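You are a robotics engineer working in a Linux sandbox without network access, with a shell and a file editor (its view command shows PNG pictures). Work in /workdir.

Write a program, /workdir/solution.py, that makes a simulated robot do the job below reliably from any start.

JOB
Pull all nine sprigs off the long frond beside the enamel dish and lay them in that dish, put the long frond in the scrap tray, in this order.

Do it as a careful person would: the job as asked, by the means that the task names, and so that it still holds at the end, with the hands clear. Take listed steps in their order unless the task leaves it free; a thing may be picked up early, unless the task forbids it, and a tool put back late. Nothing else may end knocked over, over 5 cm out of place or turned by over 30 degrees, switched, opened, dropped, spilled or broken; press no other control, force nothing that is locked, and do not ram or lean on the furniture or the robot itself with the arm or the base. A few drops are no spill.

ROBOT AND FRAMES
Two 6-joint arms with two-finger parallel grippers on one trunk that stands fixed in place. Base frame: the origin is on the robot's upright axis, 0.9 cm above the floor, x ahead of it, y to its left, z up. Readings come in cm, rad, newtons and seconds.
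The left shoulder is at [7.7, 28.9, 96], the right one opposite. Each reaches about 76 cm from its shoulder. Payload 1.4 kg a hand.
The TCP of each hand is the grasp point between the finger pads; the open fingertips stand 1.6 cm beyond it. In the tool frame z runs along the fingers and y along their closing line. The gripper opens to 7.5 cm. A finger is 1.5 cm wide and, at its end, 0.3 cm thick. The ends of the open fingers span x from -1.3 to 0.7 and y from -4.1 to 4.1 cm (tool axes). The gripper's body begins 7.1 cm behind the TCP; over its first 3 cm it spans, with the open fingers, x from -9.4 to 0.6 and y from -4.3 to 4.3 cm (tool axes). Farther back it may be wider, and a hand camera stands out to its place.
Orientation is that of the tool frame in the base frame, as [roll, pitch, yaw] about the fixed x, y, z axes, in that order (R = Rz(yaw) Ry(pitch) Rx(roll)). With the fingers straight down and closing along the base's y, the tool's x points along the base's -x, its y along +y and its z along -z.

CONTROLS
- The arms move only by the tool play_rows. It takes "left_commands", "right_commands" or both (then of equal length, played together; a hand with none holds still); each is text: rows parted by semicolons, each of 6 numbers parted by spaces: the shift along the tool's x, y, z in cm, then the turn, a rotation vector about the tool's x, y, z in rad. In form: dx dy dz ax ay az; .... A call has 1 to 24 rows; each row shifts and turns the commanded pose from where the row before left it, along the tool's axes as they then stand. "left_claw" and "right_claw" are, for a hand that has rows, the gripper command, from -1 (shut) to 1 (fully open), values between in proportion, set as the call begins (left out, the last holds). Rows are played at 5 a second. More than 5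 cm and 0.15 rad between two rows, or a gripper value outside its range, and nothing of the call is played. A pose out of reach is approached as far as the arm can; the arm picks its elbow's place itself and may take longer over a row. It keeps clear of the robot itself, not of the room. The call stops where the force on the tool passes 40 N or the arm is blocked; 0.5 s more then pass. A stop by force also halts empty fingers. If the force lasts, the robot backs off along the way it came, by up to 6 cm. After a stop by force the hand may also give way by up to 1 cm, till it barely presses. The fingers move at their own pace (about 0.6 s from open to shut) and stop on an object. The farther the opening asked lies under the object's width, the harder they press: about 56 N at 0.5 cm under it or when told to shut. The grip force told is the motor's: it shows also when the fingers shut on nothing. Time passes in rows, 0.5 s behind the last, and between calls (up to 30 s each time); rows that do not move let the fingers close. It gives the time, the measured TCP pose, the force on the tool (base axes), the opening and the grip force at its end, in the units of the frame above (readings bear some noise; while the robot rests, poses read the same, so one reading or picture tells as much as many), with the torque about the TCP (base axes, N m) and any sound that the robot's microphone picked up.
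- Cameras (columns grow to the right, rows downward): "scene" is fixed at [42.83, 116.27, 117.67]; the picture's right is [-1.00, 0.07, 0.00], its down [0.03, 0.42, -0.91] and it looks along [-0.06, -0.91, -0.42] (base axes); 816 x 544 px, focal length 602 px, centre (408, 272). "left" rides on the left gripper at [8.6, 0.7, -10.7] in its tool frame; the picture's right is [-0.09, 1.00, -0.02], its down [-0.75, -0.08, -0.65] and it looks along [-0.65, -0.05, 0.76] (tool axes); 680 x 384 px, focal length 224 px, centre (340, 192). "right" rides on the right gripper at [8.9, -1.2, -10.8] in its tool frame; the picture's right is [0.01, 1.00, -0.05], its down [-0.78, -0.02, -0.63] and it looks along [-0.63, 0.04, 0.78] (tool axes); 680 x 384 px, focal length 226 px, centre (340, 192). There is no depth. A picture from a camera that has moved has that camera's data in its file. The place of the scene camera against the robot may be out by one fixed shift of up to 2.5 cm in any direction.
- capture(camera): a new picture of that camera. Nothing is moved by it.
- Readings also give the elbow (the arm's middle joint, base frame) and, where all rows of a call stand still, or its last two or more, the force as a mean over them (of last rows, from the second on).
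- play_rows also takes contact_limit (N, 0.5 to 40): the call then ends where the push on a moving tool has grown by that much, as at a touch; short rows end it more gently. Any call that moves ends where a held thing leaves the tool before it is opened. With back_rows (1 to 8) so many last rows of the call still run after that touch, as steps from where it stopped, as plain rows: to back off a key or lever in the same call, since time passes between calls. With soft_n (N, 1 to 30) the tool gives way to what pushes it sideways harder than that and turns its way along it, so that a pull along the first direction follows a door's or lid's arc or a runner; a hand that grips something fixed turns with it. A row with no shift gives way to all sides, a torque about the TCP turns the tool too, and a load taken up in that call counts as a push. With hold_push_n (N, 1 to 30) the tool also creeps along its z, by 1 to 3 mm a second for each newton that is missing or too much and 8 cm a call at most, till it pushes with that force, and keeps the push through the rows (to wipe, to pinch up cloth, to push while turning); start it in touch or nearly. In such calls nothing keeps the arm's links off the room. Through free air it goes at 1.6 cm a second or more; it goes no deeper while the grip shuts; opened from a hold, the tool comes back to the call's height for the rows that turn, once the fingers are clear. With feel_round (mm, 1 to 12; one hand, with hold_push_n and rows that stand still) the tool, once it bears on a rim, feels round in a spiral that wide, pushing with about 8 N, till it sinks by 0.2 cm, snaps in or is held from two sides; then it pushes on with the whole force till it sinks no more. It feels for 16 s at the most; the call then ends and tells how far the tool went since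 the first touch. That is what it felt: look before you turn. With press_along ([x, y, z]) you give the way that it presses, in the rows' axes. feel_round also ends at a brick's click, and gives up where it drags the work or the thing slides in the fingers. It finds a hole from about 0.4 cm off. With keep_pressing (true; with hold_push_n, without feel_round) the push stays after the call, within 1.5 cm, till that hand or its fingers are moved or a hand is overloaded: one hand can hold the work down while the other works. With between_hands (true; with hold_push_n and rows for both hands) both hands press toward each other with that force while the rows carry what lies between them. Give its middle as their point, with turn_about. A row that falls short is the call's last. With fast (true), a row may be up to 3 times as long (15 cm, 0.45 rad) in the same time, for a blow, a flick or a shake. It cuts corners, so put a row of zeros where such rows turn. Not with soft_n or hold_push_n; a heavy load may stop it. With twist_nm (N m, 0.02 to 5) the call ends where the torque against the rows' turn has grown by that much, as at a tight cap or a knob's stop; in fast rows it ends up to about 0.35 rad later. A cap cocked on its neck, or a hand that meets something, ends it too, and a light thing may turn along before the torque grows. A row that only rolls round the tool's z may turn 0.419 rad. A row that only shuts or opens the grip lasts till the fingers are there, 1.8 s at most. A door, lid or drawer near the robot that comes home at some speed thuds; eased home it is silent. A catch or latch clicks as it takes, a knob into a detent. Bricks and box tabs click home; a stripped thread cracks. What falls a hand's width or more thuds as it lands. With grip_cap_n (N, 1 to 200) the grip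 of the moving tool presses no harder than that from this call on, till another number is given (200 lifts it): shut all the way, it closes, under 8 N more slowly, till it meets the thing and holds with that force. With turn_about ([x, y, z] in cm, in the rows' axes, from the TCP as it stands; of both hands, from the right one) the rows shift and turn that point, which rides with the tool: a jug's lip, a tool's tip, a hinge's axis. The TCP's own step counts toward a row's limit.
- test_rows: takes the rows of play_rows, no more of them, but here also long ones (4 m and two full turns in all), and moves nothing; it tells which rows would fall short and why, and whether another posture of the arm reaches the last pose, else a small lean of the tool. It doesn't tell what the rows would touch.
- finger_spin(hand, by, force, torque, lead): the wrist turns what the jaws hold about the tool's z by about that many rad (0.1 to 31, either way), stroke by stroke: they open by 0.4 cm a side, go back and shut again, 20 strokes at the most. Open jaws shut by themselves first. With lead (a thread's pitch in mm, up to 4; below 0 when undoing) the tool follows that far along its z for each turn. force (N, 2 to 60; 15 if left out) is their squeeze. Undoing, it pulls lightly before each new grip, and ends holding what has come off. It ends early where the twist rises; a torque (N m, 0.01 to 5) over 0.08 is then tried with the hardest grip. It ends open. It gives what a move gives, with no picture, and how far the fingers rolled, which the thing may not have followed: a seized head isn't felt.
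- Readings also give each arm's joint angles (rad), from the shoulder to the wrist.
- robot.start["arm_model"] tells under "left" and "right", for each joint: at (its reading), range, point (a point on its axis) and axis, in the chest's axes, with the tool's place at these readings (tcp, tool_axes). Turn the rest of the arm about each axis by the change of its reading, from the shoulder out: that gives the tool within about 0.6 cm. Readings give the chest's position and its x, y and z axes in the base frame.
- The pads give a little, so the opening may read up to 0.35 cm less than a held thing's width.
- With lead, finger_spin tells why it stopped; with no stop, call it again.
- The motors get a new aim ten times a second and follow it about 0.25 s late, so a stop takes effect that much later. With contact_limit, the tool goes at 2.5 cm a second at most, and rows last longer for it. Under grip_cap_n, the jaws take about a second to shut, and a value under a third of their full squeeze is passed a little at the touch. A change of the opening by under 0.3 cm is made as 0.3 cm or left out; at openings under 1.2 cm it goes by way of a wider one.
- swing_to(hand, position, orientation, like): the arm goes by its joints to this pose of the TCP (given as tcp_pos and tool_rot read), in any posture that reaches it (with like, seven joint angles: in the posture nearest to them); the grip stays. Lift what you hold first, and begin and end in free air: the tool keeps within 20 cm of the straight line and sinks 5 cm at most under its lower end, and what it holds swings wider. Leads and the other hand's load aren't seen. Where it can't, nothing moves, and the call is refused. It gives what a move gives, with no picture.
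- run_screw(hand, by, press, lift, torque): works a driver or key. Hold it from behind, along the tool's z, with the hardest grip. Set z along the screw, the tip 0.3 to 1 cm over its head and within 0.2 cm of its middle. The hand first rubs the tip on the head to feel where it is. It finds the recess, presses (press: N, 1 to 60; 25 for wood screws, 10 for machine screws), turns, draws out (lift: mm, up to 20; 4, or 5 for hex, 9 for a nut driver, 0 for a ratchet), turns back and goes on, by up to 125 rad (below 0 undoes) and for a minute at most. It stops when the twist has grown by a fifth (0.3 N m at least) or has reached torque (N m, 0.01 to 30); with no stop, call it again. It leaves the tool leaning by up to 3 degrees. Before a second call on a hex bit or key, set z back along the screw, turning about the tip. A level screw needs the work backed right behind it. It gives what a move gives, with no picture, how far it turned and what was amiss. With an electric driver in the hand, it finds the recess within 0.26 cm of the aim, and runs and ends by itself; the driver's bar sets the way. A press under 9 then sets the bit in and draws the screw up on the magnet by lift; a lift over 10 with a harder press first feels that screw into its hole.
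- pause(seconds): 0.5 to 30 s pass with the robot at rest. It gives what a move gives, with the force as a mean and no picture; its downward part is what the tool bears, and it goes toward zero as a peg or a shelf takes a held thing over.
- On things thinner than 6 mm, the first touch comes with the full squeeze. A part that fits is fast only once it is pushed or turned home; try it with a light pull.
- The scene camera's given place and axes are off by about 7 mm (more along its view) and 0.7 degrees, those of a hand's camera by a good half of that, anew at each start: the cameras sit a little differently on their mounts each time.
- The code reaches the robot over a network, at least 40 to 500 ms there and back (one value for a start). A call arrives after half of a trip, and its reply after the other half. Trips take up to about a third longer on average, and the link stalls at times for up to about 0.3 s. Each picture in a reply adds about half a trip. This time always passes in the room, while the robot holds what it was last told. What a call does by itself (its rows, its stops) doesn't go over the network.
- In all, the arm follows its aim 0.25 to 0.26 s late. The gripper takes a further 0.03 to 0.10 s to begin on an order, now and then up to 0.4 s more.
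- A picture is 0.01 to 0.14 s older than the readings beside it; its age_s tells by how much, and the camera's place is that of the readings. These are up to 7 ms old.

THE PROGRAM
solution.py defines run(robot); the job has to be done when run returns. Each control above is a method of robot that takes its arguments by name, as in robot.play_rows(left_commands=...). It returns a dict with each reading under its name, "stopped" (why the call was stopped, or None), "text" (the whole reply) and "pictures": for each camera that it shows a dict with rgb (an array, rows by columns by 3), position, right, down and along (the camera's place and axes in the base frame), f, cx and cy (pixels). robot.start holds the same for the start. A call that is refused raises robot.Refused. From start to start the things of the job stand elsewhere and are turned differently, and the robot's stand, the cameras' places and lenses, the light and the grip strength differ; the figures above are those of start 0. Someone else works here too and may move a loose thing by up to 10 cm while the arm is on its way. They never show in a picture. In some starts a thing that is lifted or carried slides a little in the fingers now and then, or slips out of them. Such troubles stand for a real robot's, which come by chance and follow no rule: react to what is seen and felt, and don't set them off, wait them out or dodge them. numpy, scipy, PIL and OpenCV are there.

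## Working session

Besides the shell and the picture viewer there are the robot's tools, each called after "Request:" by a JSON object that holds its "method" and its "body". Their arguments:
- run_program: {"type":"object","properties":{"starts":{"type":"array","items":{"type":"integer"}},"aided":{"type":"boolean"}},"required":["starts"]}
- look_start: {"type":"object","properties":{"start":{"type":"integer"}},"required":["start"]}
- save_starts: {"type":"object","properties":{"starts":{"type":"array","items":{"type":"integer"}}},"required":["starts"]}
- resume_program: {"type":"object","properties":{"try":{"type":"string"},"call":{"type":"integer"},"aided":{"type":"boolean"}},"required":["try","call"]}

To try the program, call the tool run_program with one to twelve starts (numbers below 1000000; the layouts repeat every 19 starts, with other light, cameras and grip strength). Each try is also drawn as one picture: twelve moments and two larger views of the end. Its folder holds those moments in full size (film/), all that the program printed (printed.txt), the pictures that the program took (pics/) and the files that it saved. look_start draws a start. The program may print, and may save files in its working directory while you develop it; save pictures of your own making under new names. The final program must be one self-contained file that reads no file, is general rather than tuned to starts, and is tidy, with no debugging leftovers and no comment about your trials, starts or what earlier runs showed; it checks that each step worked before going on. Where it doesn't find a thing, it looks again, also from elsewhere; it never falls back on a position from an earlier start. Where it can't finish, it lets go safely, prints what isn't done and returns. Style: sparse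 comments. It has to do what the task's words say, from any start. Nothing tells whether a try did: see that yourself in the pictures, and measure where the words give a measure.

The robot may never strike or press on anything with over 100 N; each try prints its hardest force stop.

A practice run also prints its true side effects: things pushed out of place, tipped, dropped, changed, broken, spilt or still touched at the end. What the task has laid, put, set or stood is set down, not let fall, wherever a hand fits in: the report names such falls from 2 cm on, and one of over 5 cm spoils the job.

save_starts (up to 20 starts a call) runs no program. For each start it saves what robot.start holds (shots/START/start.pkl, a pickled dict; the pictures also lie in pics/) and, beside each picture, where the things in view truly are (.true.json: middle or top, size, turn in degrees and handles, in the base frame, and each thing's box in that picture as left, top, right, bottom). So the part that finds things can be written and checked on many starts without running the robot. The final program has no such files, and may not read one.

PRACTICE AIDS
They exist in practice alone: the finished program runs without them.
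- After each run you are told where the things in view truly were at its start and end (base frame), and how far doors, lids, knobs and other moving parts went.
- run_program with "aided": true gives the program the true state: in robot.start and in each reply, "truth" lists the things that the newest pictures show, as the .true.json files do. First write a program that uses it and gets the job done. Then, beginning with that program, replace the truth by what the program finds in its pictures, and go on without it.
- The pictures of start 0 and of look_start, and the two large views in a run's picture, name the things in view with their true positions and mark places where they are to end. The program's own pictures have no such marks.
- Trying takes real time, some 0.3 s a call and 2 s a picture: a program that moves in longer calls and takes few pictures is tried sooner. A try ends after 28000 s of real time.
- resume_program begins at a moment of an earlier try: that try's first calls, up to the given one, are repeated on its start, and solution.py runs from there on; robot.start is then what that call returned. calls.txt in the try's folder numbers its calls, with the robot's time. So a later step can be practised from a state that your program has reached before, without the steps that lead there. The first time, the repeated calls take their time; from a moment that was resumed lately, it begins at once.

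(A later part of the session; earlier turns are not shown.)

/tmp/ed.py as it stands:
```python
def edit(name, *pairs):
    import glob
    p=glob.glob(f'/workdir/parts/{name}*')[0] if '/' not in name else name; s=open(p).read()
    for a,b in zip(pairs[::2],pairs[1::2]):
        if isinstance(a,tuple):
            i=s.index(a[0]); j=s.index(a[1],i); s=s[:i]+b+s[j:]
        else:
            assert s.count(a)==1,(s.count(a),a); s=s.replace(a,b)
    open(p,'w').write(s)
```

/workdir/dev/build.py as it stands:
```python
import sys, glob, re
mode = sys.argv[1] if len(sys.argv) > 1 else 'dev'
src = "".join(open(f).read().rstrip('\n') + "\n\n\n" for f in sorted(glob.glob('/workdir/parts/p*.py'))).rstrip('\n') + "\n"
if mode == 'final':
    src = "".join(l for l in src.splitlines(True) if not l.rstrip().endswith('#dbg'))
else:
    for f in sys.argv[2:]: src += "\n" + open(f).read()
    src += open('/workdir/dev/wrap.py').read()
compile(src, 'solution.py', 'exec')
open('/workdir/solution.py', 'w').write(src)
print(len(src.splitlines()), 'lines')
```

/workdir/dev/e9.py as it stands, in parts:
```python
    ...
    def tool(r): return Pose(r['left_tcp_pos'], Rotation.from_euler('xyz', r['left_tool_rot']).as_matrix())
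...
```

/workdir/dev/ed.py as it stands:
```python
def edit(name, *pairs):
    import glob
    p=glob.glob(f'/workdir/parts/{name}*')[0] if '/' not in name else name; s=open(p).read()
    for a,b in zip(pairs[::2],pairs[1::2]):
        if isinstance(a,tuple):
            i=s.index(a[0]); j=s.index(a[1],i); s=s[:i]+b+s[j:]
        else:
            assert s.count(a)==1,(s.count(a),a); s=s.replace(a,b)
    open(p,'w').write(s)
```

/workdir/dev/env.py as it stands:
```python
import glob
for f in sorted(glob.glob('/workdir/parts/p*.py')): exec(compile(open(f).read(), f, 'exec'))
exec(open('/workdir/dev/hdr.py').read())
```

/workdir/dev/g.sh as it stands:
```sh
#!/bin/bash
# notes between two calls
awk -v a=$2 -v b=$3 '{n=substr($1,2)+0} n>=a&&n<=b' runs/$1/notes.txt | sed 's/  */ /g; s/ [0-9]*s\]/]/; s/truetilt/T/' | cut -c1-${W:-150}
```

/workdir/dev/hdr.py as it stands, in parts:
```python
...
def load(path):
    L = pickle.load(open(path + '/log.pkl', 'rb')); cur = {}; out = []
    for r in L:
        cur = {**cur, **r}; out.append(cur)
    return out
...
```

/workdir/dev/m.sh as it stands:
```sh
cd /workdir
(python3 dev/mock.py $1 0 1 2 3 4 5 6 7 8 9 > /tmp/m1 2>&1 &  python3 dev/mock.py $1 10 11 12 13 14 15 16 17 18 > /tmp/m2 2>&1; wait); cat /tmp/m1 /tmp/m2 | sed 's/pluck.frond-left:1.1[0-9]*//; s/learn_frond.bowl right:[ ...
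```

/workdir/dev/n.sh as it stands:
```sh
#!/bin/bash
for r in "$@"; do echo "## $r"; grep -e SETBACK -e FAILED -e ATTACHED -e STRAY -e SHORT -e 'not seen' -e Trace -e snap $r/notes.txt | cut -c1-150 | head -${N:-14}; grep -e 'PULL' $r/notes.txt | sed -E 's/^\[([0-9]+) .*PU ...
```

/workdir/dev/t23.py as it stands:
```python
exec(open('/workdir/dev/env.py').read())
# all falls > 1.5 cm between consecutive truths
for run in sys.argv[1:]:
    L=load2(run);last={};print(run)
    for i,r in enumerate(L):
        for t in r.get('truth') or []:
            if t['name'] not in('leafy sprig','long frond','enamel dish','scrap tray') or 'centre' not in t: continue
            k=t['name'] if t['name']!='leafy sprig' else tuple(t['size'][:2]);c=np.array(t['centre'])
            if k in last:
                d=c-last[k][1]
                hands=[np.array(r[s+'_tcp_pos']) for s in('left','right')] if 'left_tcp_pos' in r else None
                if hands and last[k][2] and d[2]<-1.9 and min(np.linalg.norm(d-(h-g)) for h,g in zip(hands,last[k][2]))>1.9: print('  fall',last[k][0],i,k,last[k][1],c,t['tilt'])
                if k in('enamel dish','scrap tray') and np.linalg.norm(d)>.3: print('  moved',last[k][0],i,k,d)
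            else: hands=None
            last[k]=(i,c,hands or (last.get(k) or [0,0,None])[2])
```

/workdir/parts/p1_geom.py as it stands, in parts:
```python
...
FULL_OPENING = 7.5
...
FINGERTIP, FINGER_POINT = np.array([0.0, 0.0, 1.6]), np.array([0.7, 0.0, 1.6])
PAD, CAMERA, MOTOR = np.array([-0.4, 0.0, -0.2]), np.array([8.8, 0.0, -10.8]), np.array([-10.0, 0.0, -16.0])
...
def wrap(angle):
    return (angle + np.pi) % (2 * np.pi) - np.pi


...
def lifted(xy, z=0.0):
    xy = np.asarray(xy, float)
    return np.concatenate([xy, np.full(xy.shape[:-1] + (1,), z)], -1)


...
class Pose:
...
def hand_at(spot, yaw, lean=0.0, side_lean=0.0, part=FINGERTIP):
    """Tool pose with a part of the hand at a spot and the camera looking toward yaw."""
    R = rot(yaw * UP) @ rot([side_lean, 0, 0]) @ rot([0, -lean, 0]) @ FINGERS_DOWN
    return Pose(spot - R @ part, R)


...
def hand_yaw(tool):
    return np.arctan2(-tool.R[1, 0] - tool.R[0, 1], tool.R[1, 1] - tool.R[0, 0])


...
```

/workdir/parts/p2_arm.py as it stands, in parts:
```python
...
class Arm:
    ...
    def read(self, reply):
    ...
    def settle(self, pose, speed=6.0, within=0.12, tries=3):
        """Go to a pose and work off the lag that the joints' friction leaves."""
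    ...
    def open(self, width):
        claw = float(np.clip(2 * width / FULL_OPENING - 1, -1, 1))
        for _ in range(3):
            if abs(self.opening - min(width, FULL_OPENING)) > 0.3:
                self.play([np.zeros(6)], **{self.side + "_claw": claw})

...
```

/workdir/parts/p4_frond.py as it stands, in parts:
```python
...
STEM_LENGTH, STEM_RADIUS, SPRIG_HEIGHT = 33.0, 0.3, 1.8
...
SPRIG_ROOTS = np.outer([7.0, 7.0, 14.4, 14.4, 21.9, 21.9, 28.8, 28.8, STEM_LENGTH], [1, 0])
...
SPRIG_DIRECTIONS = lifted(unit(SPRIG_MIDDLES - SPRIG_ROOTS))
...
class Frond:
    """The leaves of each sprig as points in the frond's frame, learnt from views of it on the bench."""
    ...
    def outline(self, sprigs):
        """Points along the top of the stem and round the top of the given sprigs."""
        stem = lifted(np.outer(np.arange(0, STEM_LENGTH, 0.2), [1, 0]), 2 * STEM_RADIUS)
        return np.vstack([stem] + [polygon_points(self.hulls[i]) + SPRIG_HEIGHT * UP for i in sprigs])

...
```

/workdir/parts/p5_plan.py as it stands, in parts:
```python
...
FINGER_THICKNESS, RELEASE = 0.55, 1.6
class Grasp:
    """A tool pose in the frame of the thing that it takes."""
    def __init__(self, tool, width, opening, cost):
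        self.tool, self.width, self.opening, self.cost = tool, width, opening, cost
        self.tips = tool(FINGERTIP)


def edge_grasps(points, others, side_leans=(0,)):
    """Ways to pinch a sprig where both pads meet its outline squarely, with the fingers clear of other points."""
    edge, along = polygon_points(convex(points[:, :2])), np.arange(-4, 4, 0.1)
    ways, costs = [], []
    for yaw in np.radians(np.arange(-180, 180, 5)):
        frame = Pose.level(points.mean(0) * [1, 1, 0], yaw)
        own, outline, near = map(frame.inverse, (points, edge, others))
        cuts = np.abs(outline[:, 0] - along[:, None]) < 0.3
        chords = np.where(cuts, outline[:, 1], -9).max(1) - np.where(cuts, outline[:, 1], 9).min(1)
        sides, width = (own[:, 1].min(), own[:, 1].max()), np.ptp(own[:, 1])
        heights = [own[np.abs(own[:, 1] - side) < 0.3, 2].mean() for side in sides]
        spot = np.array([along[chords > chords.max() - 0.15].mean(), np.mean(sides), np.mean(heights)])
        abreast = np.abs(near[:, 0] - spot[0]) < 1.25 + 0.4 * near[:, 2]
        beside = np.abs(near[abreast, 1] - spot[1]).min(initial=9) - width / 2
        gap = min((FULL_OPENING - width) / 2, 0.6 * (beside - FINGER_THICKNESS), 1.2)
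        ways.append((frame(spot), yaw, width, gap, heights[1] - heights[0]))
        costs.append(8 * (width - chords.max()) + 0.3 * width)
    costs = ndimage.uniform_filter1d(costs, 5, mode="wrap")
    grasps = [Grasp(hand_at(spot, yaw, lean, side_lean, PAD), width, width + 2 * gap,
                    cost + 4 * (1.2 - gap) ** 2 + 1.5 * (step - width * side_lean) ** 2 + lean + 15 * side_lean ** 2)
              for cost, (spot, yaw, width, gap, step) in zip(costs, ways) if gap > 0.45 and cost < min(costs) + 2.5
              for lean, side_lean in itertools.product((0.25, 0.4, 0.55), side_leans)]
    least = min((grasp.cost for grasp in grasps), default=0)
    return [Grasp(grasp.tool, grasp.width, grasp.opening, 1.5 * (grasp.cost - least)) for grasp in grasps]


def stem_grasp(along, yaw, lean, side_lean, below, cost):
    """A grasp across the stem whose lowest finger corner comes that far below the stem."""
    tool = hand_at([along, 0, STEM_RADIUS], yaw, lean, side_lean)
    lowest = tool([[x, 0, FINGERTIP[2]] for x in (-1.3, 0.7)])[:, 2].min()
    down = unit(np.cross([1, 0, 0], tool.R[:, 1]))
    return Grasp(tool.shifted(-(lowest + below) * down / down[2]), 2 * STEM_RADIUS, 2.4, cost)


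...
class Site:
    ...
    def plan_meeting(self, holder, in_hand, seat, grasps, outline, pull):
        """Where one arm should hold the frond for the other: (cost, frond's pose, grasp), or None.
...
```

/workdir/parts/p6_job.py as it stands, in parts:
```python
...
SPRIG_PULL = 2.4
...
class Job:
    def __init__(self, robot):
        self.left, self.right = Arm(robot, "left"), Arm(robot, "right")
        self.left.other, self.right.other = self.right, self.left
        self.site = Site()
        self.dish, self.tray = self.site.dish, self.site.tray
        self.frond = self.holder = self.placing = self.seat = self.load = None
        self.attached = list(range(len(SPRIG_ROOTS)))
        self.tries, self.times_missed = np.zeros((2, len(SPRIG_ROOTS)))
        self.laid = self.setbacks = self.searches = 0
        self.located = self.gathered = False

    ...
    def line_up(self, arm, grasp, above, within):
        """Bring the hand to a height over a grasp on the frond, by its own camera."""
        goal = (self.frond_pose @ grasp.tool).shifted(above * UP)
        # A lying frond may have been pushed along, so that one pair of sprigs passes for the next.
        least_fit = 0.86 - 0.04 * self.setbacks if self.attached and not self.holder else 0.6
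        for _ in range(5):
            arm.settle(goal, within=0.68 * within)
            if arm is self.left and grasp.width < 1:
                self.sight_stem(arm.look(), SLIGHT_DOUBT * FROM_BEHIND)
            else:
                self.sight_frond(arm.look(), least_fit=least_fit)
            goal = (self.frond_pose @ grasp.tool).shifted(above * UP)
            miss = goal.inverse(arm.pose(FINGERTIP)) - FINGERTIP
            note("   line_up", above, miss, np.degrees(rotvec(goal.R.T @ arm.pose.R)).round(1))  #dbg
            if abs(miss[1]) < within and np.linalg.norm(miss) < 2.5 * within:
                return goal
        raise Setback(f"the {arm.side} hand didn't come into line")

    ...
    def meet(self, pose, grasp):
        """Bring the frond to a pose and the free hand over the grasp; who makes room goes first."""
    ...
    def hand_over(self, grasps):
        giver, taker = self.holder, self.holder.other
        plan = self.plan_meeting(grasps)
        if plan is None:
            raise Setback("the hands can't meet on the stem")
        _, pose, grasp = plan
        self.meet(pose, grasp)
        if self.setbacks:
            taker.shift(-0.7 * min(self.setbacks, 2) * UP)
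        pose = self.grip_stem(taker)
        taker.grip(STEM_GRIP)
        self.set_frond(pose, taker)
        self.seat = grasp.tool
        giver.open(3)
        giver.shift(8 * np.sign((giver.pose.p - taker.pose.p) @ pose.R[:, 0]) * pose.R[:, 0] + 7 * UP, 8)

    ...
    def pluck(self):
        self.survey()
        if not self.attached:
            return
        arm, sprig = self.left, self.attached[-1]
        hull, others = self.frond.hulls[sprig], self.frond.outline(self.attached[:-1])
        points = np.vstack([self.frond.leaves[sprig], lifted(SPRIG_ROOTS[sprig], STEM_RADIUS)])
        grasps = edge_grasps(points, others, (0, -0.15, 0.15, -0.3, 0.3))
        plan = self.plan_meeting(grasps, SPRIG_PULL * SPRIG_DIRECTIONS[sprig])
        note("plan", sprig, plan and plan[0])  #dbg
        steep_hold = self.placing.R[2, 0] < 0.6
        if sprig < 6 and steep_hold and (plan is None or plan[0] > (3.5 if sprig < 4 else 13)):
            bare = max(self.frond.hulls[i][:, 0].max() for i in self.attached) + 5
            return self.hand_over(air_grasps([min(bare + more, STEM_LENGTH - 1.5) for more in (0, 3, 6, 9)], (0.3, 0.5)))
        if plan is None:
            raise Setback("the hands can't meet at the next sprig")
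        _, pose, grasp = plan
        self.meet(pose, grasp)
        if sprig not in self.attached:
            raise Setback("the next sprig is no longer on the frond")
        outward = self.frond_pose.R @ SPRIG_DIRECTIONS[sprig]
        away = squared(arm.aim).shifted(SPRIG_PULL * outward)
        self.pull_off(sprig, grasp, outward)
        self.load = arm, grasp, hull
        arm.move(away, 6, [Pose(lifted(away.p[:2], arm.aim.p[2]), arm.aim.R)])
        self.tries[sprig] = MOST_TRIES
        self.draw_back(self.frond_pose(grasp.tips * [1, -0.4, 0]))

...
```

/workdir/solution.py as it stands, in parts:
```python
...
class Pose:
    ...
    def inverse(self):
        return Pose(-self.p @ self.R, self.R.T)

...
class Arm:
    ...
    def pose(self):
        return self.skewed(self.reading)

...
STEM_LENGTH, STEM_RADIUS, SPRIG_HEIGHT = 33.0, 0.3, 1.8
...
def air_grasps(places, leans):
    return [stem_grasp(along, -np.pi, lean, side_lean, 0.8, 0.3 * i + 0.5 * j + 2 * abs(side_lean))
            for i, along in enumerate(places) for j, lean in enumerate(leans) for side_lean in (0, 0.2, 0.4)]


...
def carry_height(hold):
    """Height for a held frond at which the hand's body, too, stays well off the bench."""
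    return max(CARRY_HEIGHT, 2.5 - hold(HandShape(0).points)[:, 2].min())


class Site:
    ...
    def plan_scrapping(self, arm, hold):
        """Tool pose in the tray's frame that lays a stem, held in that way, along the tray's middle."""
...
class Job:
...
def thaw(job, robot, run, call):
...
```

View /workdir/v/a.png

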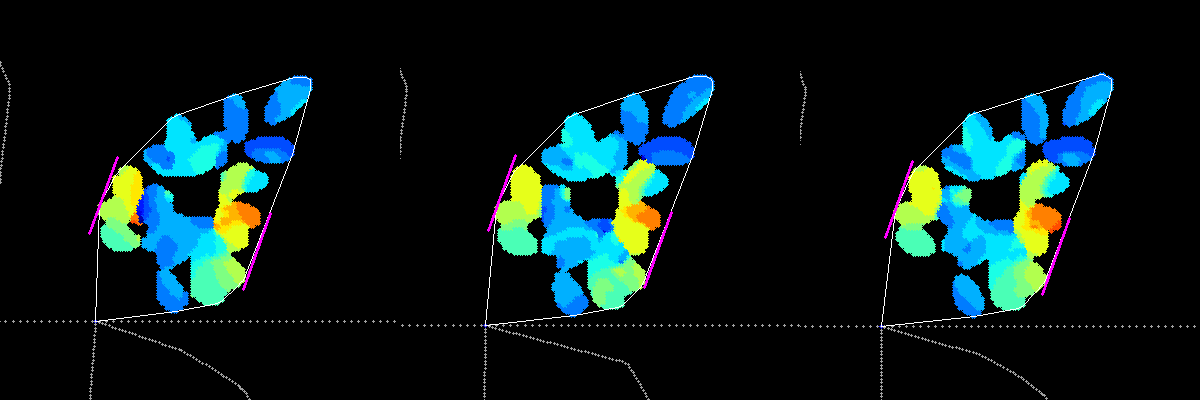

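```bash
cd /workdir; mkdir -p old/v6; cp parts/* old/v6/; python3 - <<'E'
exec(open('/workdir/dev/ed.py').read())
edit('p5', ('        abreast = np.abs(near[:, 0] - spot[0])', 'def stem_grasp'),
'''        ways.append((frame @ Pose(spot), near - lifted(spot[:2]), width, heights[1] - heights[0]))
        costs.append(8 * (width - chords.max()) + 0.3 * width)
    costs = ndimage.uniform_filter1d(costs, 5, mode="wrap")
    grasps = []
    for i, lean, back in itertools.product(np.flatnonzero(costs < costs.min() + 2.5), (0.25, 0.4, 0.55), (0, 0.2, 0.4)):
        frame, near, width, step = ways[i]
        breadth, ahead = 1.25 + 0.4 * near[:, 2], near[:, 0] + back
        abreast = (ahead > -breadth) & (ahead < np.maximum(breadth, 1.35 + 1.3 * lean))
        beside = np.abs(near[abreast, 1]).min(initial=9) - width / 2
        gap = min((FULL_OPENING - width) / 2, 0.6 * (beside - FINGER_THICKNESS), 1.2)
        cost = costs[i] + 4 * (1.2 - gap) ** 2 + lean + 8 * back ** 2
        grasps += [Grasp(hand_at(frame([-back, 0, 0]), frame.yaw, lean, side_lean, PAD), width, width + 2 * gap,
                         cost + 1.5 * (step - width * side_lean) ** 2 + 15 * side_lean ** 2)
                   for side_lean in side_leans if gap > 0.45]
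    least = min((grasp.cost for grasp in grasps), default=0)
    return [Grasp(grasp.tool, grasp.width, grasp.opening, 1.5 * (grasp.cost - least)) for grasp in grasps]


''')
E
cat > dev/t46.py <<'E'
exec(open('/workdir/dev/env.py').read())
old={}
src=open('/workdir/old/v6/p5_plan.py').read()
ns=dict(globals()); exec(src,ns)
for run in sys.argv[1:]:
    (leaves,hulls,debug),_=pickle.load(open(run+'/sights.pkl','rb'))
    F=Frond.__new__(Frond);F.leaves,F.hulls=leaves,hulls
    print(run)
    for sprig in range(8,-1,-1):
        points=np.vstack([leaves[sprig],lifted(SPRIG_ROOTS[sprig],STEM_RADIUS)]);others=F.outline(range(sprig))
        o=[]
        for eg in (ns['edge_grasps'],edge_grasps):
            gs=eg(points,others,(0,-.15,.15,-.3,.3)); n=len(gs)
            gs=[g for g in gs if abs(wrap(hand_yaw(g.tool)+np.pi/2+.5*(sprig==8)))<1.5]
            g=min(gs,key=lambda g:g.cost)
            corner=g.tool([[-1.3,s*(g.opening/2+t),1.6] for s in(-1,1) for t in (0,.35)])
            o.append(f"n{n} yaw{np.degrees(hand_yaw(g.tool)):.0f} R{g.tool.R[2,:2]} pad{g.tool(PAD)[:2]} gap{(g.opening-g.width)/2:.2f} c{g.cost:.1f} stem{np.abs(corner[:,1]).min():.2f}")
        print(' ',sprig,' | '.join(o))
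E
python3 dev/t46.py runs/033_start125 runs/031_start114
```

```text
runs/033_start125
  8 n240 yaw170 R[-0.25  0.  ] pad[36.34  0.1 ] gap1.20 c0.0 stem2.94 | n780 yaw170 R[-0.25  0.  ] pad[36.34  0.1 ] gap1.20 c0.0 stem2.94
  7 n150 yaw-115 R[-0.25  0.  ] pad[31.38  3.04] gap0.76 c0.0 stem0.37 | n390 yaw-115 R[-0.25  0.  ] pad[31.38  3.04] gap0.76 c0.0 stem0.37
  6 n150 yaw-70 R[-0.25  0.  ] pad[30.96 -2.88] gap0.71 c0.0 stem2.98 | n425 yaw-70 R[-0.25  0.  ] pad[30.96 -2.88] gap0.71 c0.0 stem2.98
  5 n30 yaw-110 R[-0.25  0.  ] pad[24.26  2.77] gap0.76 c0.0 stem0.37 | n30 yaw-110 R[-0.25  0.  ] pad[24.32  2.96] gap0.76 c0.5 stem0.56
  4 n210 yaw-80 R[-0.25  0.  ] pad[24.28 -3.35] gap0.95 c0.0 stem3.96 | n495 yaw-80 R[-0.25  0.  ] pad[24.28 -3.35] gap0.95 c0.0 stem3.96
  3 n210 yaw-110 R[-0.25  0.  ] pad[16.55  3.45] gap1.20 c0.0 stem0.88 | n575 yaw-110 R[-0.25  0.  ] pad[16.55  3.45] gap1.20 c0.0 stem0.88
  2 n120 yaw-69 R[-0.24 -0.15] pad[16.55 -3.28] gap1.17 c0.0 stem3.24 | n335 yaw-69 R[-0.24 -0.15] pad[16.55 -3.28] gap1.17 c0.0 stem3.24
  1 n120 yaw-110 R[-0.25  0.  ] pad[8.53 3.04] gap1.10 c0.0 stem0.46 | n285 yaw-110 R[-0.25  0.  ] pad[8.6  3.23] gap1.10 c0.5 stem0.64
  0 n120 yaw-65 R[-0.25  0.  ] pad[ 8.74 -3.2 ] gap0.93 c0.0 stem2.84 | n275 yaw-65 R[-0.25  0.  ] pad[ 8.74 -3.2 ] gap0.93 c0.0 stem2.84
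runs/031_start114
  8 n180 yaw175 R[-0.25  0.  ] pad[36.86  0.11] gap1.20 c0.0 stem3.27 | n535 yaw175 R[-0.25  0.  ] pad[36.86  0.11] gap1.20 c0.0 stem3.27
  7 n120 yaw-120 R[-0.25  0.  ] pad[31.67  2.96] gap0.67 c0.0 stem0.13 | n295 yaw-120 R[-0.25  0.  ] pad[31.67  2.96] gap0.67 c0.0 stem0.13
  6 n150 yaw-70 R[-0.25  0.  ] pad[31.39 -2.7 ] gap0.67 c0.0 stem2.79 | n380 yaw-70 R[-0.25  0.  ] pad[31.39 -2.7 ] gap0.67 c0.0 stem2.79
  5 n30 yaw-110 R[-0.25  0.  ] pad[24.59  2.78] gap0.77 c0.0 stem0.36 | n35 yaw-110 R[-0.25  0.  ] pad[24.66  2.97] gap0.77 c0.5 stem0.55
  4 n150 yaw-75 R[-0.25  0.  ] pad[24.63 -3.44] gap0.99 c0.0 stem3.67 | n355 yaw-75 R[-0.25  0.  ] pad[24.63 -3.44] gap0.99 c0.0 stem3.67
  3 n210 yaw-110 R[-0.25  0.  ] pad[16.73  3.44] gap1.20 c0.0 stem0.85 | n560 yaw-110 R[-0.25  0.  ] pad[16.73  3.44] gap1.20 c0.0 stem0.85
  2 n120 yaw-69 R[-0.24 -0.15] pad[16.77 -3.34] gap1.10 c0.0 stem3.30 | n335 yaw-69 R[-0.24 -0.15] pad[16.77 -3.34] gap1.10 c0.0 stem3.30
  1 n120 yaw-110 R[-0.25  0.  ] pad[8.6  3.11] gap1.15 c0.0 stem0.49 | n300 yaw-110 R[-0.25  0.  ] pad[8.6  3.11] gap0.92 c0.4 stem0.57
  0 n150 yaw-65 R[-0.25  0.  ] pad[ 8.9  -3.46] gap1.17 c0.0 stem2.96 | n365 yaw-65 R[-0.25  0.  ] pad[ 8.9  -3.46] gap1.17 c0.0 stem2.96
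```

```bash
cd /workdir; python3 - <<'E'
exec(open('/workdir/dev/ed.py').read())
edit('p6', '''        for _ in range(5):
            arm.settle(goal, within=0.68 * within)
''','''        for allowed in within * np.linspace(1, 2, 5):
            arm.settle(goal, within=0.68 * within)
''',
'if abs(miss[1]) < within and np.linalg.norm(miss) < 2.5 * within:','if abs(miss[1]) < allowed and np.linalg.norm(miss) < 2.5 * allowed:',
'''        self.attached = list(range(len(SPRIG_ROOTS)))
''','''        self.attached, self.tried_grasps = list(range(len(SPRIG_ROOTS))), []
''',
'''        plan = self.plan_meeting(grasps, SPRIG_PULL * SPRIG_DIRECTIONS[sprig])
''','''        for grasp, tried in itertools.product(grasps, self.tried_grasps):
            grasp.cost += 1.5 * grasp.resembles(tried)
        plan = self.plan_meeting(grasps, SPRIG_PULL * SPRIG_DIRECTIONS[sprig])
''',
'''        _, pose, grasp = plan
        self.meet(pose, grasp)
        if sprig not in''','''        _, pose, grasp = plan
        self.tried_grasps.append(grasp)
        self.meet(pose, grasp)
        if sprig not in''')
edit('p5','''        self.tips = tool(FINGERTIP)
''','''        self.tips = tool(FINGERTIP)

    def resembles(self, other):
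        return np.linalg.norm(self.tips - other.tips) < 2 and np.abs(self.tool.R[:, 0] - other.tool.R[:, 0]).max() < 0.12
''')
E
N=30 bash dev/n.sh runs/033_start118 runs/033_start128; cat runs/033_start118/printed.txt | head; ls runs/033_start118
```

```text
## runs/033_start118
[84 123s]      SHORT stopped in row 5 (left hand): the held thing left the tool; the commanded pose is now the measured one
[85 124s]      SHORT stopped in row 2 (left hand): the held thing left the tool; the commanded pose is now the measured one
[115 167s]      SHORT stopped in row 4 (left hand): the held thing left the tool; the commanded pose is now the measured one
[143 209s]      SHORT stopped in row 4 (left hand): the held thing left the tool; the commanded pose is now the measured one
[153 222s] SETBACK no sprig came away in the fingers
[223 325s]      SHORT stopped in row 5 (left hand): the held thing left the tool; the commanded pose is now the measured one
[256 377s]      SHORT stopped in row 2 (left hand): the held thing left the tool; the commanded pose is now the measured one
[258 379s]      SHORT stopped in row 3 (left hand): the held thing left the tool; the commanded pose is now the measured one
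[267 390s] SETBACK no sprig came away in the fingers
[271 396s]      SHORT right [-0.09 -0.64 -1.31] 0.22
[278 410s]      SHORT right [-0.11 -0.7  -1.59] 0.41
[279 411s]      SHORT right [-0.02 -0.68 -1.68] 0.38
[291 425s]      SHORT stopped in row 5 (left hand): the held thing left the tool; the commanded pose is now the measured one
[307 462s]      SHORT right [-0.26 -0.53 -1.35] 0.16
[308 463s]      SHORT right [-0.34 -0.73 -1.39] 0.17
[309 466s]      SHORT right [ 0.   -0.56 -1.43] 0.15
[310 467s]      SHORT right [ 0.04 -0.72 -1.61] 0.22
[327 483s]      SHORT left [1.49 0.58 0.46] 0.31
[328 484s]      SHORT left [1.7  0.72 0.6 ] 0.32
[330 486s]      SHORT left [2.03 0.89 0.82] 0.33
[331 487s]      SHORT left [2.3  1.02 1.  ] 0.33
[332 488s]      SHORT left [2.31 1.12 1.15] 0.33
[333 488s] SETBACK the left hand didn't come into line
[340 510s]      SHORT right [-0.19 -0.64 -1.34] 0.26
[341 514s]      SHORT right [ 0.18 -0.76 -1.49] 0.11
[342 514s]      SHORT right [-0.01 -0.78 -1.79] 0.2
[343 515s]      SHORT right [-0.1  -0.81 -1.88] 0.19
[359 530s]      SHORT left [1.09 0.9  0.27] 0.33
[360 531s]      SHORT left [1.2  0.99 0.26] 0.33
[362 533s]      SHORT left [1.48 1.07 0.47] 0.34
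86:s8 175 4.6 3.63 5.4 3.63 5.6 1 1;117:s7 -115 4.9 4.07 2.5 4.07 2.2 1 1;144:s6 -69 4.6 3.84 4.4 4.07 0.0 1 1;224:s5 -109 4.6 3.9 4.5 3.9 4.2 1 1;257:s4 -79 5.5 3.58 13.4 4.27 1.0 1 1;293:s3 -117 4.7 3.93 3.0 3.92 3.3 1 1;387:s2 108 5.1 4.54 3.6 4.53 3.3 1 1;430:s1 -106 5.1 4.5 2.5 4.49 2.2 1 1;466:s0 -73 5.1 4.3 5.3 4.5 0.1 1 1;
[500 746s] cpu 107.23
## runs/033_start128
[74 100s]      SHORT stopped in row 5 (left hand): the held thing left the tool; the commanded pose is now the measured one
[75 101s]      SHORT stopped in row 2 (left hand): the held thing left the tool; the commanded pose is now the measured one
[77 104s]      SHORT left [-0.31 -1.65 -0.28] 0.38
[111 146s] SETBACK no sprig came away in the fingers
[128 169s]      SHORT stopped in row 2 (left hand): the held thing left the tool; the commanded pose is now the measured one
[150 199s]      SHORT right [-0.54 -0.39 -1.48] 0.3
[158 208s]      SHORT stopped in row 4 (left hand): the held thing left the tool; the commanded pose is now the measured one
[159 209s]      SHORT stopped in row 2 (left hand): the held thing left the tool; the commanded pose is now the measured one
[163 217s]      SHORT right [-0.59 -0.34 -1.23] 0.17
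[173 228s] ATTACHED [0, 1, 2, 3, 4] -> [1, 2, 3, 4] [] [0.   0.71 0.63 0.72 0.7  0.    nan 0.   0.  ]
[175 232s]      SHORT right [-0.81 -0.26 -1.85] 0.19
[176 233s]      SHORT right [-0.73 -0.42 -1.67] 0.16
[177 236s]      SHORT right [-0.65 -0.42 -1.76] 0.49
[178 237s]      SHORT right [-0.7  -0.43 -1.9 ] 0.46
[186 247s]      SHORT stopped in row 4 (left hand): the held thing left the tool; the commanded pose is now the measured one
[187 248s]      SHORT stopped in row 2 (left hand): the held thing left the tool; the commanded pose is now the measured one
[199 263s] SETBACK no sprig came away in the fingers
[201 268s]      SHORT right [-0.74 -0.43 -1.54] 0.29
[202 268s]      SHORT right [-0.91 -0.55 -1.85] 0.24
[203 269s]      SHORT right [-0.88 -0.53 -1.85] 0.23
[207 280s]      SHORT right [-0.42 -0.57 -1.95] 0.3
[208 280s]      SHORT right [-0.41 -0.57 -1.7 ] 0.28
[216 290s]      SHORT stopped in row 4 (left hand): the held thing left the tool; the commanded pose is now the measured one
[217 291s]      SHORT stopped in row 2 (left hand): the held thing left the tool; the commanded pose is now the measured one
[220 298s]      SHORT right [-0.56 -0.57 -1.52] 0.11
[232 316s]      SHORT right [-0.78 -0.48 -2.1 ] 0.12
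[233 316s]      SHORT right [-0.61 -0.59 -1.69] 0.08
[234 321s]      SHORT right [-0.44 -0.62 -1.53] 0.47
[235 322s]      SHORT right [-0.4  -0.62 -1.76] 0.43
[241 326s]      SHORT right [-0.52 -0.67 -2.03] 0.43
77:s8 175 4.5 3.7 5.2 3.7 4.6 2 1;110:s7 -120 4.7 1.39 0.2 1.39 0.2 0 1;129:s6 -70 4.6 3.56 5.8 3.56 5.6 1 1;161:s5 -110 4.6 3.61 5.3 3.61 4.7 1 1;188:s4 -75 5.3 4.22 3.8 4.47 1.5 1 1;218:s3 -110 4.8 3.96 3.2 3.96 2.5 1 1;249:s2 -69 5.2 4.47 2.7 4.47 1.8 1 1;398:s1 -110 5.0 4.07 3.5 4.07 3.3 1 1;
[510 659s] cpu 64.68
Not done: the frond isn't in the scrap tray (the hands can't meet on the stem).
calls.txt
film
film.png
log.pkl
notes.txt
pics
printed.txt
sights.pkl
snaps.pkl
solution.py
```

```bash
cd /workdir; python3 dev/build.py dev; time bash dev/m.sh none
```

```text
1882 lines
0 in dish 9 stem -2.4 regrips 1 419s 251 calls 72 pics cpu 20 pluck/hands:1.91
1 in dish 9 stem -2.4 regrips 1 416s 252 calls 72 pics cpu 18  pluck/hands:1.91
2 in dish 9 stem -2.4 regrips 1 429s 252 calls 72 pics cpu 20  pluck/hands:1.56 pluck/tip-rim left:0.75 lay/tip-rim left:1.14
3 in dish 9 stem -2.4 regrips 1 422s 250 calls 72 pics cpu 20 pick_up_frond/frond-rim:1.19 pluck/hands:1.87 lay/rim left:0.16
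4 in dish 9 stem -2.4 regrips 1 437s 250 calls 72 pics cpu 29 pluck/hands:0.95 pluck/bowl frond:-1.01 pluck/rim right:0.1
5 in dish 9 stem -2.4 regrips 1 420s 253 calls 72 pics cpu 25 lay/rim left:0.22 pluck/bowl frond:-0.51 pluck/hands:1.91
6 in dish 9 stem -2.4 regrips 1 429s 253 calls 72 pics cpu 22  pluck/hands:1.59 lay/rim left:0.07
7 in dish 9 stem -2.4 regrips 1 414s 250 calls 72 pics cpu 20 pluck/hands:1.56
8 in dish 9 stem -2.4 regrips 1 422s 254 calls 72 pics cpu 21 pluck/hands:1.91 pluck/tip-rim left:0.74 lay/tip-rim left:1.1
9 in dish 9 stem -2.4 regrips 1 418s 253 calls 72 pics cpu 21  pick_up_frond/frond-rim:1.13 pluck/bowl frond:-0.59 pluck/hands:1.91 pluck/tip-rim left:0.74 lay/tip-rim left:1.14 lay/rim left:0.1
10 in dish 9 stem -2.4 regrips 1 410s 252 calls 72 pics cpu 20 pluck/hands:1.91
11 in dish 9 stem -2.4 regrips 1 425s 260 calls 72 pics cpu 40 lay/rim left:0.1 pluck/hands:1.15 pluck/front:-12.36 pluck/tip-rim left:0.74 lay/tip-rim left:1.13
12 in dish 9 stem -2.4 regrips 1 422s 254 calls 72 pics cpu 24 pluck/hands:1.62
13 in dish 9 stem -2.4 regrips 1 421s 250 calls 72 pics cpu 23  pick_up_frond/bowl frond:-0.66 pluck/hands:1.87
14 in dish 9 stem -2.4 regrips 1 420s 251 calls 72 pics cpu 21 pick_up_frond/bowl frond:-0.74 pluck/bowl frond:-1.4 pluck/hands:1.56 lay/rim left:0.16
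15 in dish 9 stem -2.4 regrips 1 426s 252 calls 72 pics cpu 20 pluck/hands:1.87
16 in dish 9 stem -2.4 regrips 1 419s 254 calls 72 pics cpu 20 pluck/hands:1.91 pluck/bowl left:-1.01 lay/frond-left:0.95
17 in dish 9 stem -2.4 regrips 1 421s 255 calls 72 pics cpu 20 pluck/hands:1.47
18 in dish 9 stem -2.4 regrips 1 421s 252 calls 72 pics cpu 29 pick_up_frond/front:-13.02 pluck/front:-13.56 pluck/hands:1.47
real	3m37.066s
user	7m8.862s
sys	0m0.946s
```

```bash
cd /workdir; W=170 bash dev/g.sh 033_start118 466 500 | grep -v SHORT | head -40; echo; W=170 bash dev/g.sh 033_start128 400 510 | grep -v -e SHORT -e sight -e 'stem \[' | head -60
```

```text
[466] HEARD play_rows heard: pop
[466] PULL 0 -73 5.1 4.3 5.3 4.5 0.1 1 1
[467] pinch 4.19 4.1 0.3
[468] pinch 3.87 3.8 0.1
[469] pinch 3.55 3.5 0.0
[470] pinch 3.23 3.1 0.0
[471] pinch 2.91 2.81 0.0
[472] pinch 2.59 2.69 0.2
[473] pinch 2.27 2.4 0.1
[474] pinch 1.95 2.0 0.0
[475] pinch 1.63 1.59 0.1
[476] pinch 1.31 1.3 0.0
[477] SETBACK no sprig came away in the fingers
[478] == gather
[482] stem [ 0.35 0.16 -0. 0. 0. 0. ] [ 2. 32.8] [33.0]
[482] sight 0.92 x [0. 0. 0.] [0. 0. 0.] ERR [ 0.3 -1.59 0.63] yaw -0.3 T 1 tilt [-0.5 -0.8]
[482] strays? 1.2 1.52 False
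[482] strays? 1.2 1.4 False
[482] strays? 1.04 1.04 False
[482] == take_stem_over
[482] SETBACK the hands can't meet on the stem
[482] == take_stem_over
[482] SETBACK the hands can't meet on the stem
[482] == take_stem_over
[484] stem [ 0.17 -0.08 0. -0. 0. 0.01] [ 1.8 32.8] [33.0]
[484] sight 0.94 x [0. 0. 0.] [0. 0. 0.] ERR [ 0.37 -1.43 0.63] yaw 0.0 T 1 tilt [-0.5 -0.8]
[484] SETBACK the hands can't meet on the stem
[484] == take_stem_over
[486] stem [0. 0. 0. 0. 0. 0.] [ 1.6 32.8] [33.0]
[486] sight 0.93 x [0. 0. 0.] [0. 0. 0.] ERR [ 0.36 -1.43 0.63] yaw 0.0 T 1 tilt [-0.5 -0.8]
[486] SETBACK the hands can't meet on the stem
[486] == take_stem_over
[488] stem [0. 0. 0. 0. 0. 0.] [ 1.6 32.8] [33.0]
[488] sight 0.94 x [0. 0. 0.] [0. 0. 0.] ERR [ 0.36 -1.43 0.63] yaw 0.0 T 1 tilt [-0.5 -0.8]
[488] SETBACK the hands can't meet on the stem
[488] == take_stem_over
[490] stem [0. 0. 0. 0. 0. 0.] [ 1.6 32.8] [33.0]
[490] sight 0.93 x [0. 0. 0.] [0. 0. 0.] ERR [ 0.36 -1.43 0.63] yaw 0.0 T 1 tilt [-0.5 -0.8]
[490] SETBACK the hands can't meet on the stem
[490] FAILED the hands can't meet on the stem

[400] == lay
[400] LAY [-5.86 4.51 0.57] -46.29 -0.97
[404] release [ 0.1 -0.06 0.3 ] 4.07
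[408] == gather
[410] strays? 8.52 9.56 True
[410] STRAY left [-16.84 -4.61 0.9 ] 213 216
[415] strays? 5.6 5.6 True
[415] STRAY left [-17.72 -5.59 0.9 ] 140 252
[419] strays? 3.4 3.4 False
[421] == gather
[423] strays? 8.6 9.64 True
[423] STRAY left [-16.91 -4.41 0.9 ] 215 216
[429] strays? 5.56 5.56 True
[429] STRAY left [-18.06 -5.37 0.9 ] 139 288
[432] strays? 3.08 3.08 False
[434] == gather
[436] strays? 9.2 10.32 True
[436] STRAY left [-16.83 -4.48 0.9 ] 230 216
[441] strays? 5.64 5.64 True
[441] STRAY left [-17.9 -5.52 0.9 ] 141 288
[445] strays? 3.16 3.16 False
[447] == gather
[449] strays? 8.44 9.44 True
[449] STRAY left [-16.87 -4.25 0.9 ] 211 216
[455] strays? 5.72 5.72 True
[455] STRAY left [-17.75 -5.59 0.9 ] 143 288
[459] strays? 3.0 3.0 False
[461] == gather
[463] strays? 7.44 8.56 True
[463] STRAY left [-16.87 -4.46 0.9 ] 186 216
[466] strays? 5.32 5.32 True
[466] STRAY left [-17.75 -5.57 0.9 ] 133 216
[468] MEET left [] cost 0.8 at [-24. 0. 3.99] 74.2 tips [16.5 -0.38 -0.61] 176.49 [-0.27 0.39] w 0.6 2.4
[477] line_up 3.6 [-0.05 -0.89 -0.69] [ 0.1 -0.2 0.6]
[479] line_up 3.6 [-0.21 -0.06 -0.03] [-0.6 -0.3 0.3]
[482] line_up 0.0 [-0.01 -0.05 0.05] [-0.1 -0.1 0.2]
[485] width 0.57
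[489] == gather
[496] strays? 8.2 8.76 True
[496] == scrap_stem
[498] tray ERR [-0.1 1.19 -1.49] yaw -2.0 T 0 stem ERR [-0.73 -0.17 0.16] yaw -3.0 truetilt 17
[504] touched True 2.02
[504] stem ERR [-0.8 -0.02 0.38] yaw -3.2 T 20
[506] == locate_frond
[508] spot 0.65 [47.2 58.28 76.54] -101.22
[510] located ERR [-0.75 -0.02 0.04] yaw -1.4 T 0 in tray frame [ 17.18 1.27 0.43 -15.72 -1.29 0.43] tray ERR [ 0.46 -0.02 -0.05] yaw -3.9 truetilt 0
[510] cpu 64.68
```

```bash
cd /workdir; cat dev/see.py; cat dev/snap.py; python3 dev/see.py runs/033_start128 410 415 419 496
```

```text
exec(open('/workdir/dev/env.py').read())
L,F,S,views=load_sights(sys.argv[1]);ims=[]
for c in sys.argv[2:]:
    if c=='m':
        grid,green,leafy=F.debug
        im=np.where(leafy[...,None],cv2.applyColorMap(np.uint8(grid[...,2]/2.4*255),cv2.COLORMAP_JET),u8(green,-.1,.6))
        for h in F.hulls: cv2.polylines(im,[np.int32((h-grid[0,0,:2])*14)],True,(255,255,255))
        ims.append(cv2.resize(im[::-1],(1360,748)));continue
    c=int(c)
    if c in S:
        for v in views(S[c]): ims.append(overlay(v,F,Pose(*S[c]['out']),S[c]['sprigs']))
    else: ims.append(cv2.resize(list(with_pics('',c,L[c])['pictures'].values())[0]['rgb'][...,::-1],(1360,768)))
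    cv2.putText(ims[-1],str(c),(10,40),0,1.2,(255,0,255),2)
sheet([i if c=='m' or 'm' in sys.argv else i[:600] for i in ims],min(2,len(ims)),scale=.58 if len(ims)>1 else .9)
import sys, os
H={}; exec(open('/workdir/dev/env.py').read(), H)
G={'__name__':'solution'}; exec(open('/workdir/solution.py').read(), G)
run=sys.argv[1]; G['STATE']['offline']=True
try: G['_run'](G['Logged'](H['Replay']('/workdir/runs/'+run,int(sys.argv[2]))))
except (H['Done'], AssertionError): G['SNAPS'][len(G['LOG'])-1]=G['freeze'](G['STATE']['job'])
G['pickle'].dump(G['SNAPS'],open(f'/workdir/runs/{run}/snaps.pkl','wb')); print({k:len(v)//1000 for k,v in G['SNAPS'].items()})
```

View /workdir/v/a.png

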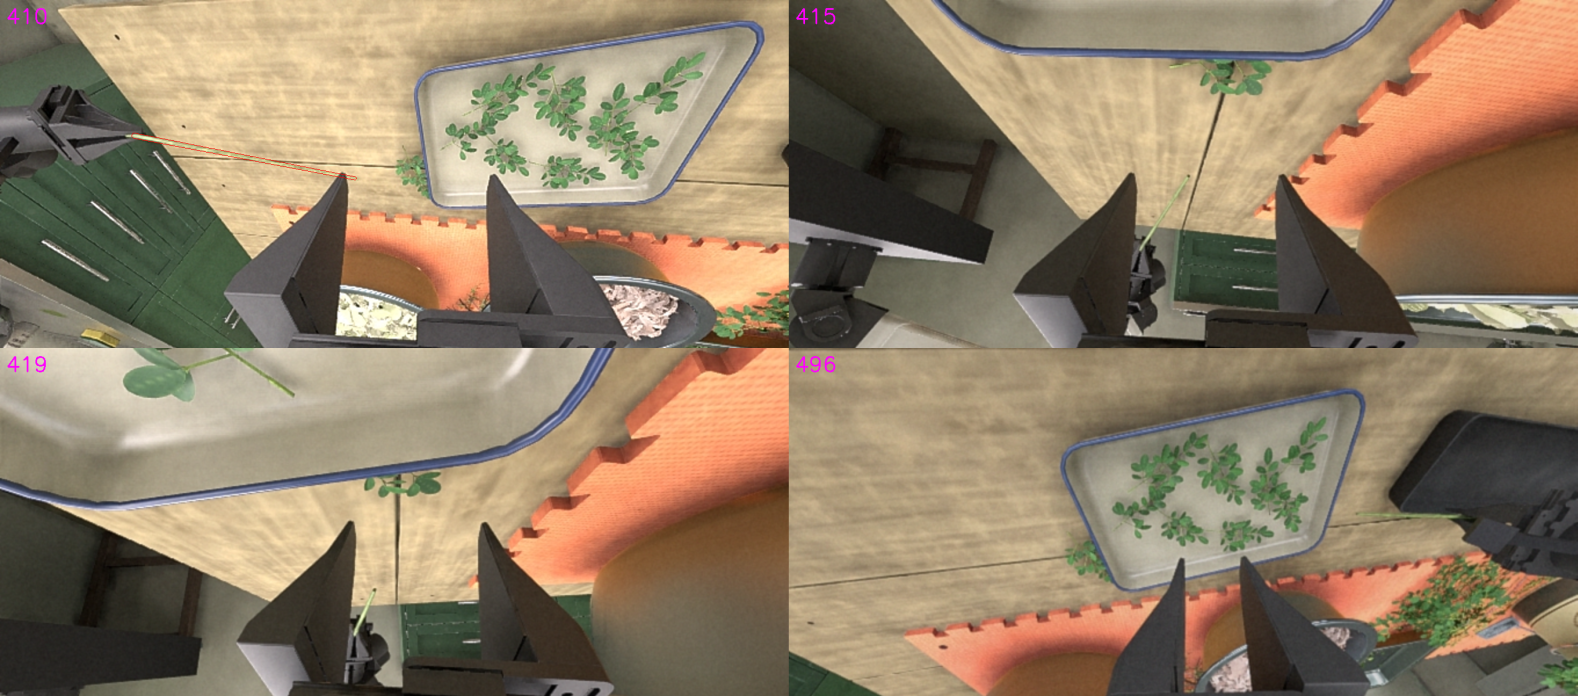

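```bash
cd /workdir; cat dev/t44.py | head -30; cat > dev/t47.py <<'E'
import sys
G={'__name__':'solution'}; exec(open('/workdir/solution.py').read(), G); globals().update({k:v for k,v in G.items() if k[0]!='_'})
job=Job(type('R',(),{'start':pickle.load(open('/workdir/shots/0/start.pkl','rb'))}))
thaw(job,None,sys.argv[1],int(sys.argv[2]))
grasps = air_grasps(STEM_LENGTH / 2 + np.arange(0, 10, 3), (0.3, 0.15, 0.45))
ok=[g for g in grasps if job.site.plan_scrapping(job.left,g.tool)]
print(len(grasps),len(ok), job.tray.pose.p, np.degrees(job.tray.pose.yaw), job.dish.pose.p, job.site.strip.inverse(job.tray.pose.p))
print(job.placing.inverse.R, job.seat.R if job.seat else None, carry_height(job.placing.inverse))
print(job.plan_meeting(grasps))
E
python3 dev/t47.py 033_start118 482
```

```text
exec(open('/workdir/dev/env.py').read())
# lag of the right arm under two hypotheses: a stop resets only the moved arm / both arms
for d in sys.argv[1:]:
    L=pickle.load(open(d+'/log.pkl','rb'))
    P=lambda r,s:Pose(r[s+'_tcp_pos'],Rotation.from_euler('xyz',r[s+'_tool_rot']).as_matrix())
    C=[P(L[0],'right')]*2;o=[];last=-99
    for i,r in enumerate(L):
        if not i or 'left_tcp_pos' not in r: continue
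        kw=r['call'][1]
        if 'right_commands' in kw:
            for row in np.array([x.split() for x in kw['right_commands'].split(';')],float): C=[c@Pose(row[:3],rot(row[3:])) for c in C]
        if r['stopped']:
            C[1]=P(r,'right');o.append('S' if 'right_commands' in kw else 's')
            if 'right_commands' in kw: C[0]=C[1]
        elif 'right hand out of reach' in r['text']: o.append(f'{i}O')
        elif 'right_commands' in kw and i>last+18: last=i;o.append(f"{i}:{P(r,'right').p[2]-C[0].p[2]:.1f}/{P(r,'right').p[2]-C[1].p[2]:.1f}")
    print(d,*o)
36 36 [55.59 42.5  74.47] 91.27679923264702 [52.8   1.81 75.36] [40.23 -3.18 -0.63]
[[ 0.54  0.01  0.84]
 [-0.04 -1.    0.04]
 [ 0.84 -0.06 -0.54]] [[ 0.54  0.    0.84]
 [ 0.   -1.    0.  ]
 [ 0.84  0.   -0.54]] 8.106557829692608
(np.float64(5.1617981376673425), <solution.Pose object at 0x7f5919aa3b90>, <solution.Grasp object at 0x7f5919acc7d0>)
```

```bash
cd /workdir; python3 dev/see.py runs/033_start118 482; python3 dev/t23.py runs/033_start118 | tail -8
```

```text
  fall 268 269 (6.1, 8.1) [ 50.2 -10.9  81.3] [ 55.5 -41.8  79.3] 2
  fall 268 269 (5.5, 8.4) [ 41.6 -13.5  81.5] [ 47.2 -38.5  79.3] 2
  fall 268 269 (5.6, 7.2) [47.9 -3.7 81.2] [ 58.2 -34.7  79.1] 2
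  fall 268 269 (5.1, 8.1) [39.9 -5.9 81.3] [ 50.5 -31.6  79.1] 2
  fall 268 269 long frond [44.1 -4.8 80.6] [ 54.5 -33.3  78.5] 2
  fall 395 396 (5.6, 7.2) [53.5  0.9 78.1] [53.4  1.  75.8] 0
  fall 465 466 (6.1, 8.1) [ 46.  -12.2  81.2] [ 47.3 -13.8  76.5] 90
  fall 497 498 long frond [ 53.3 -33.   79.2] [ 53.3 -33.   74.8] 0
```

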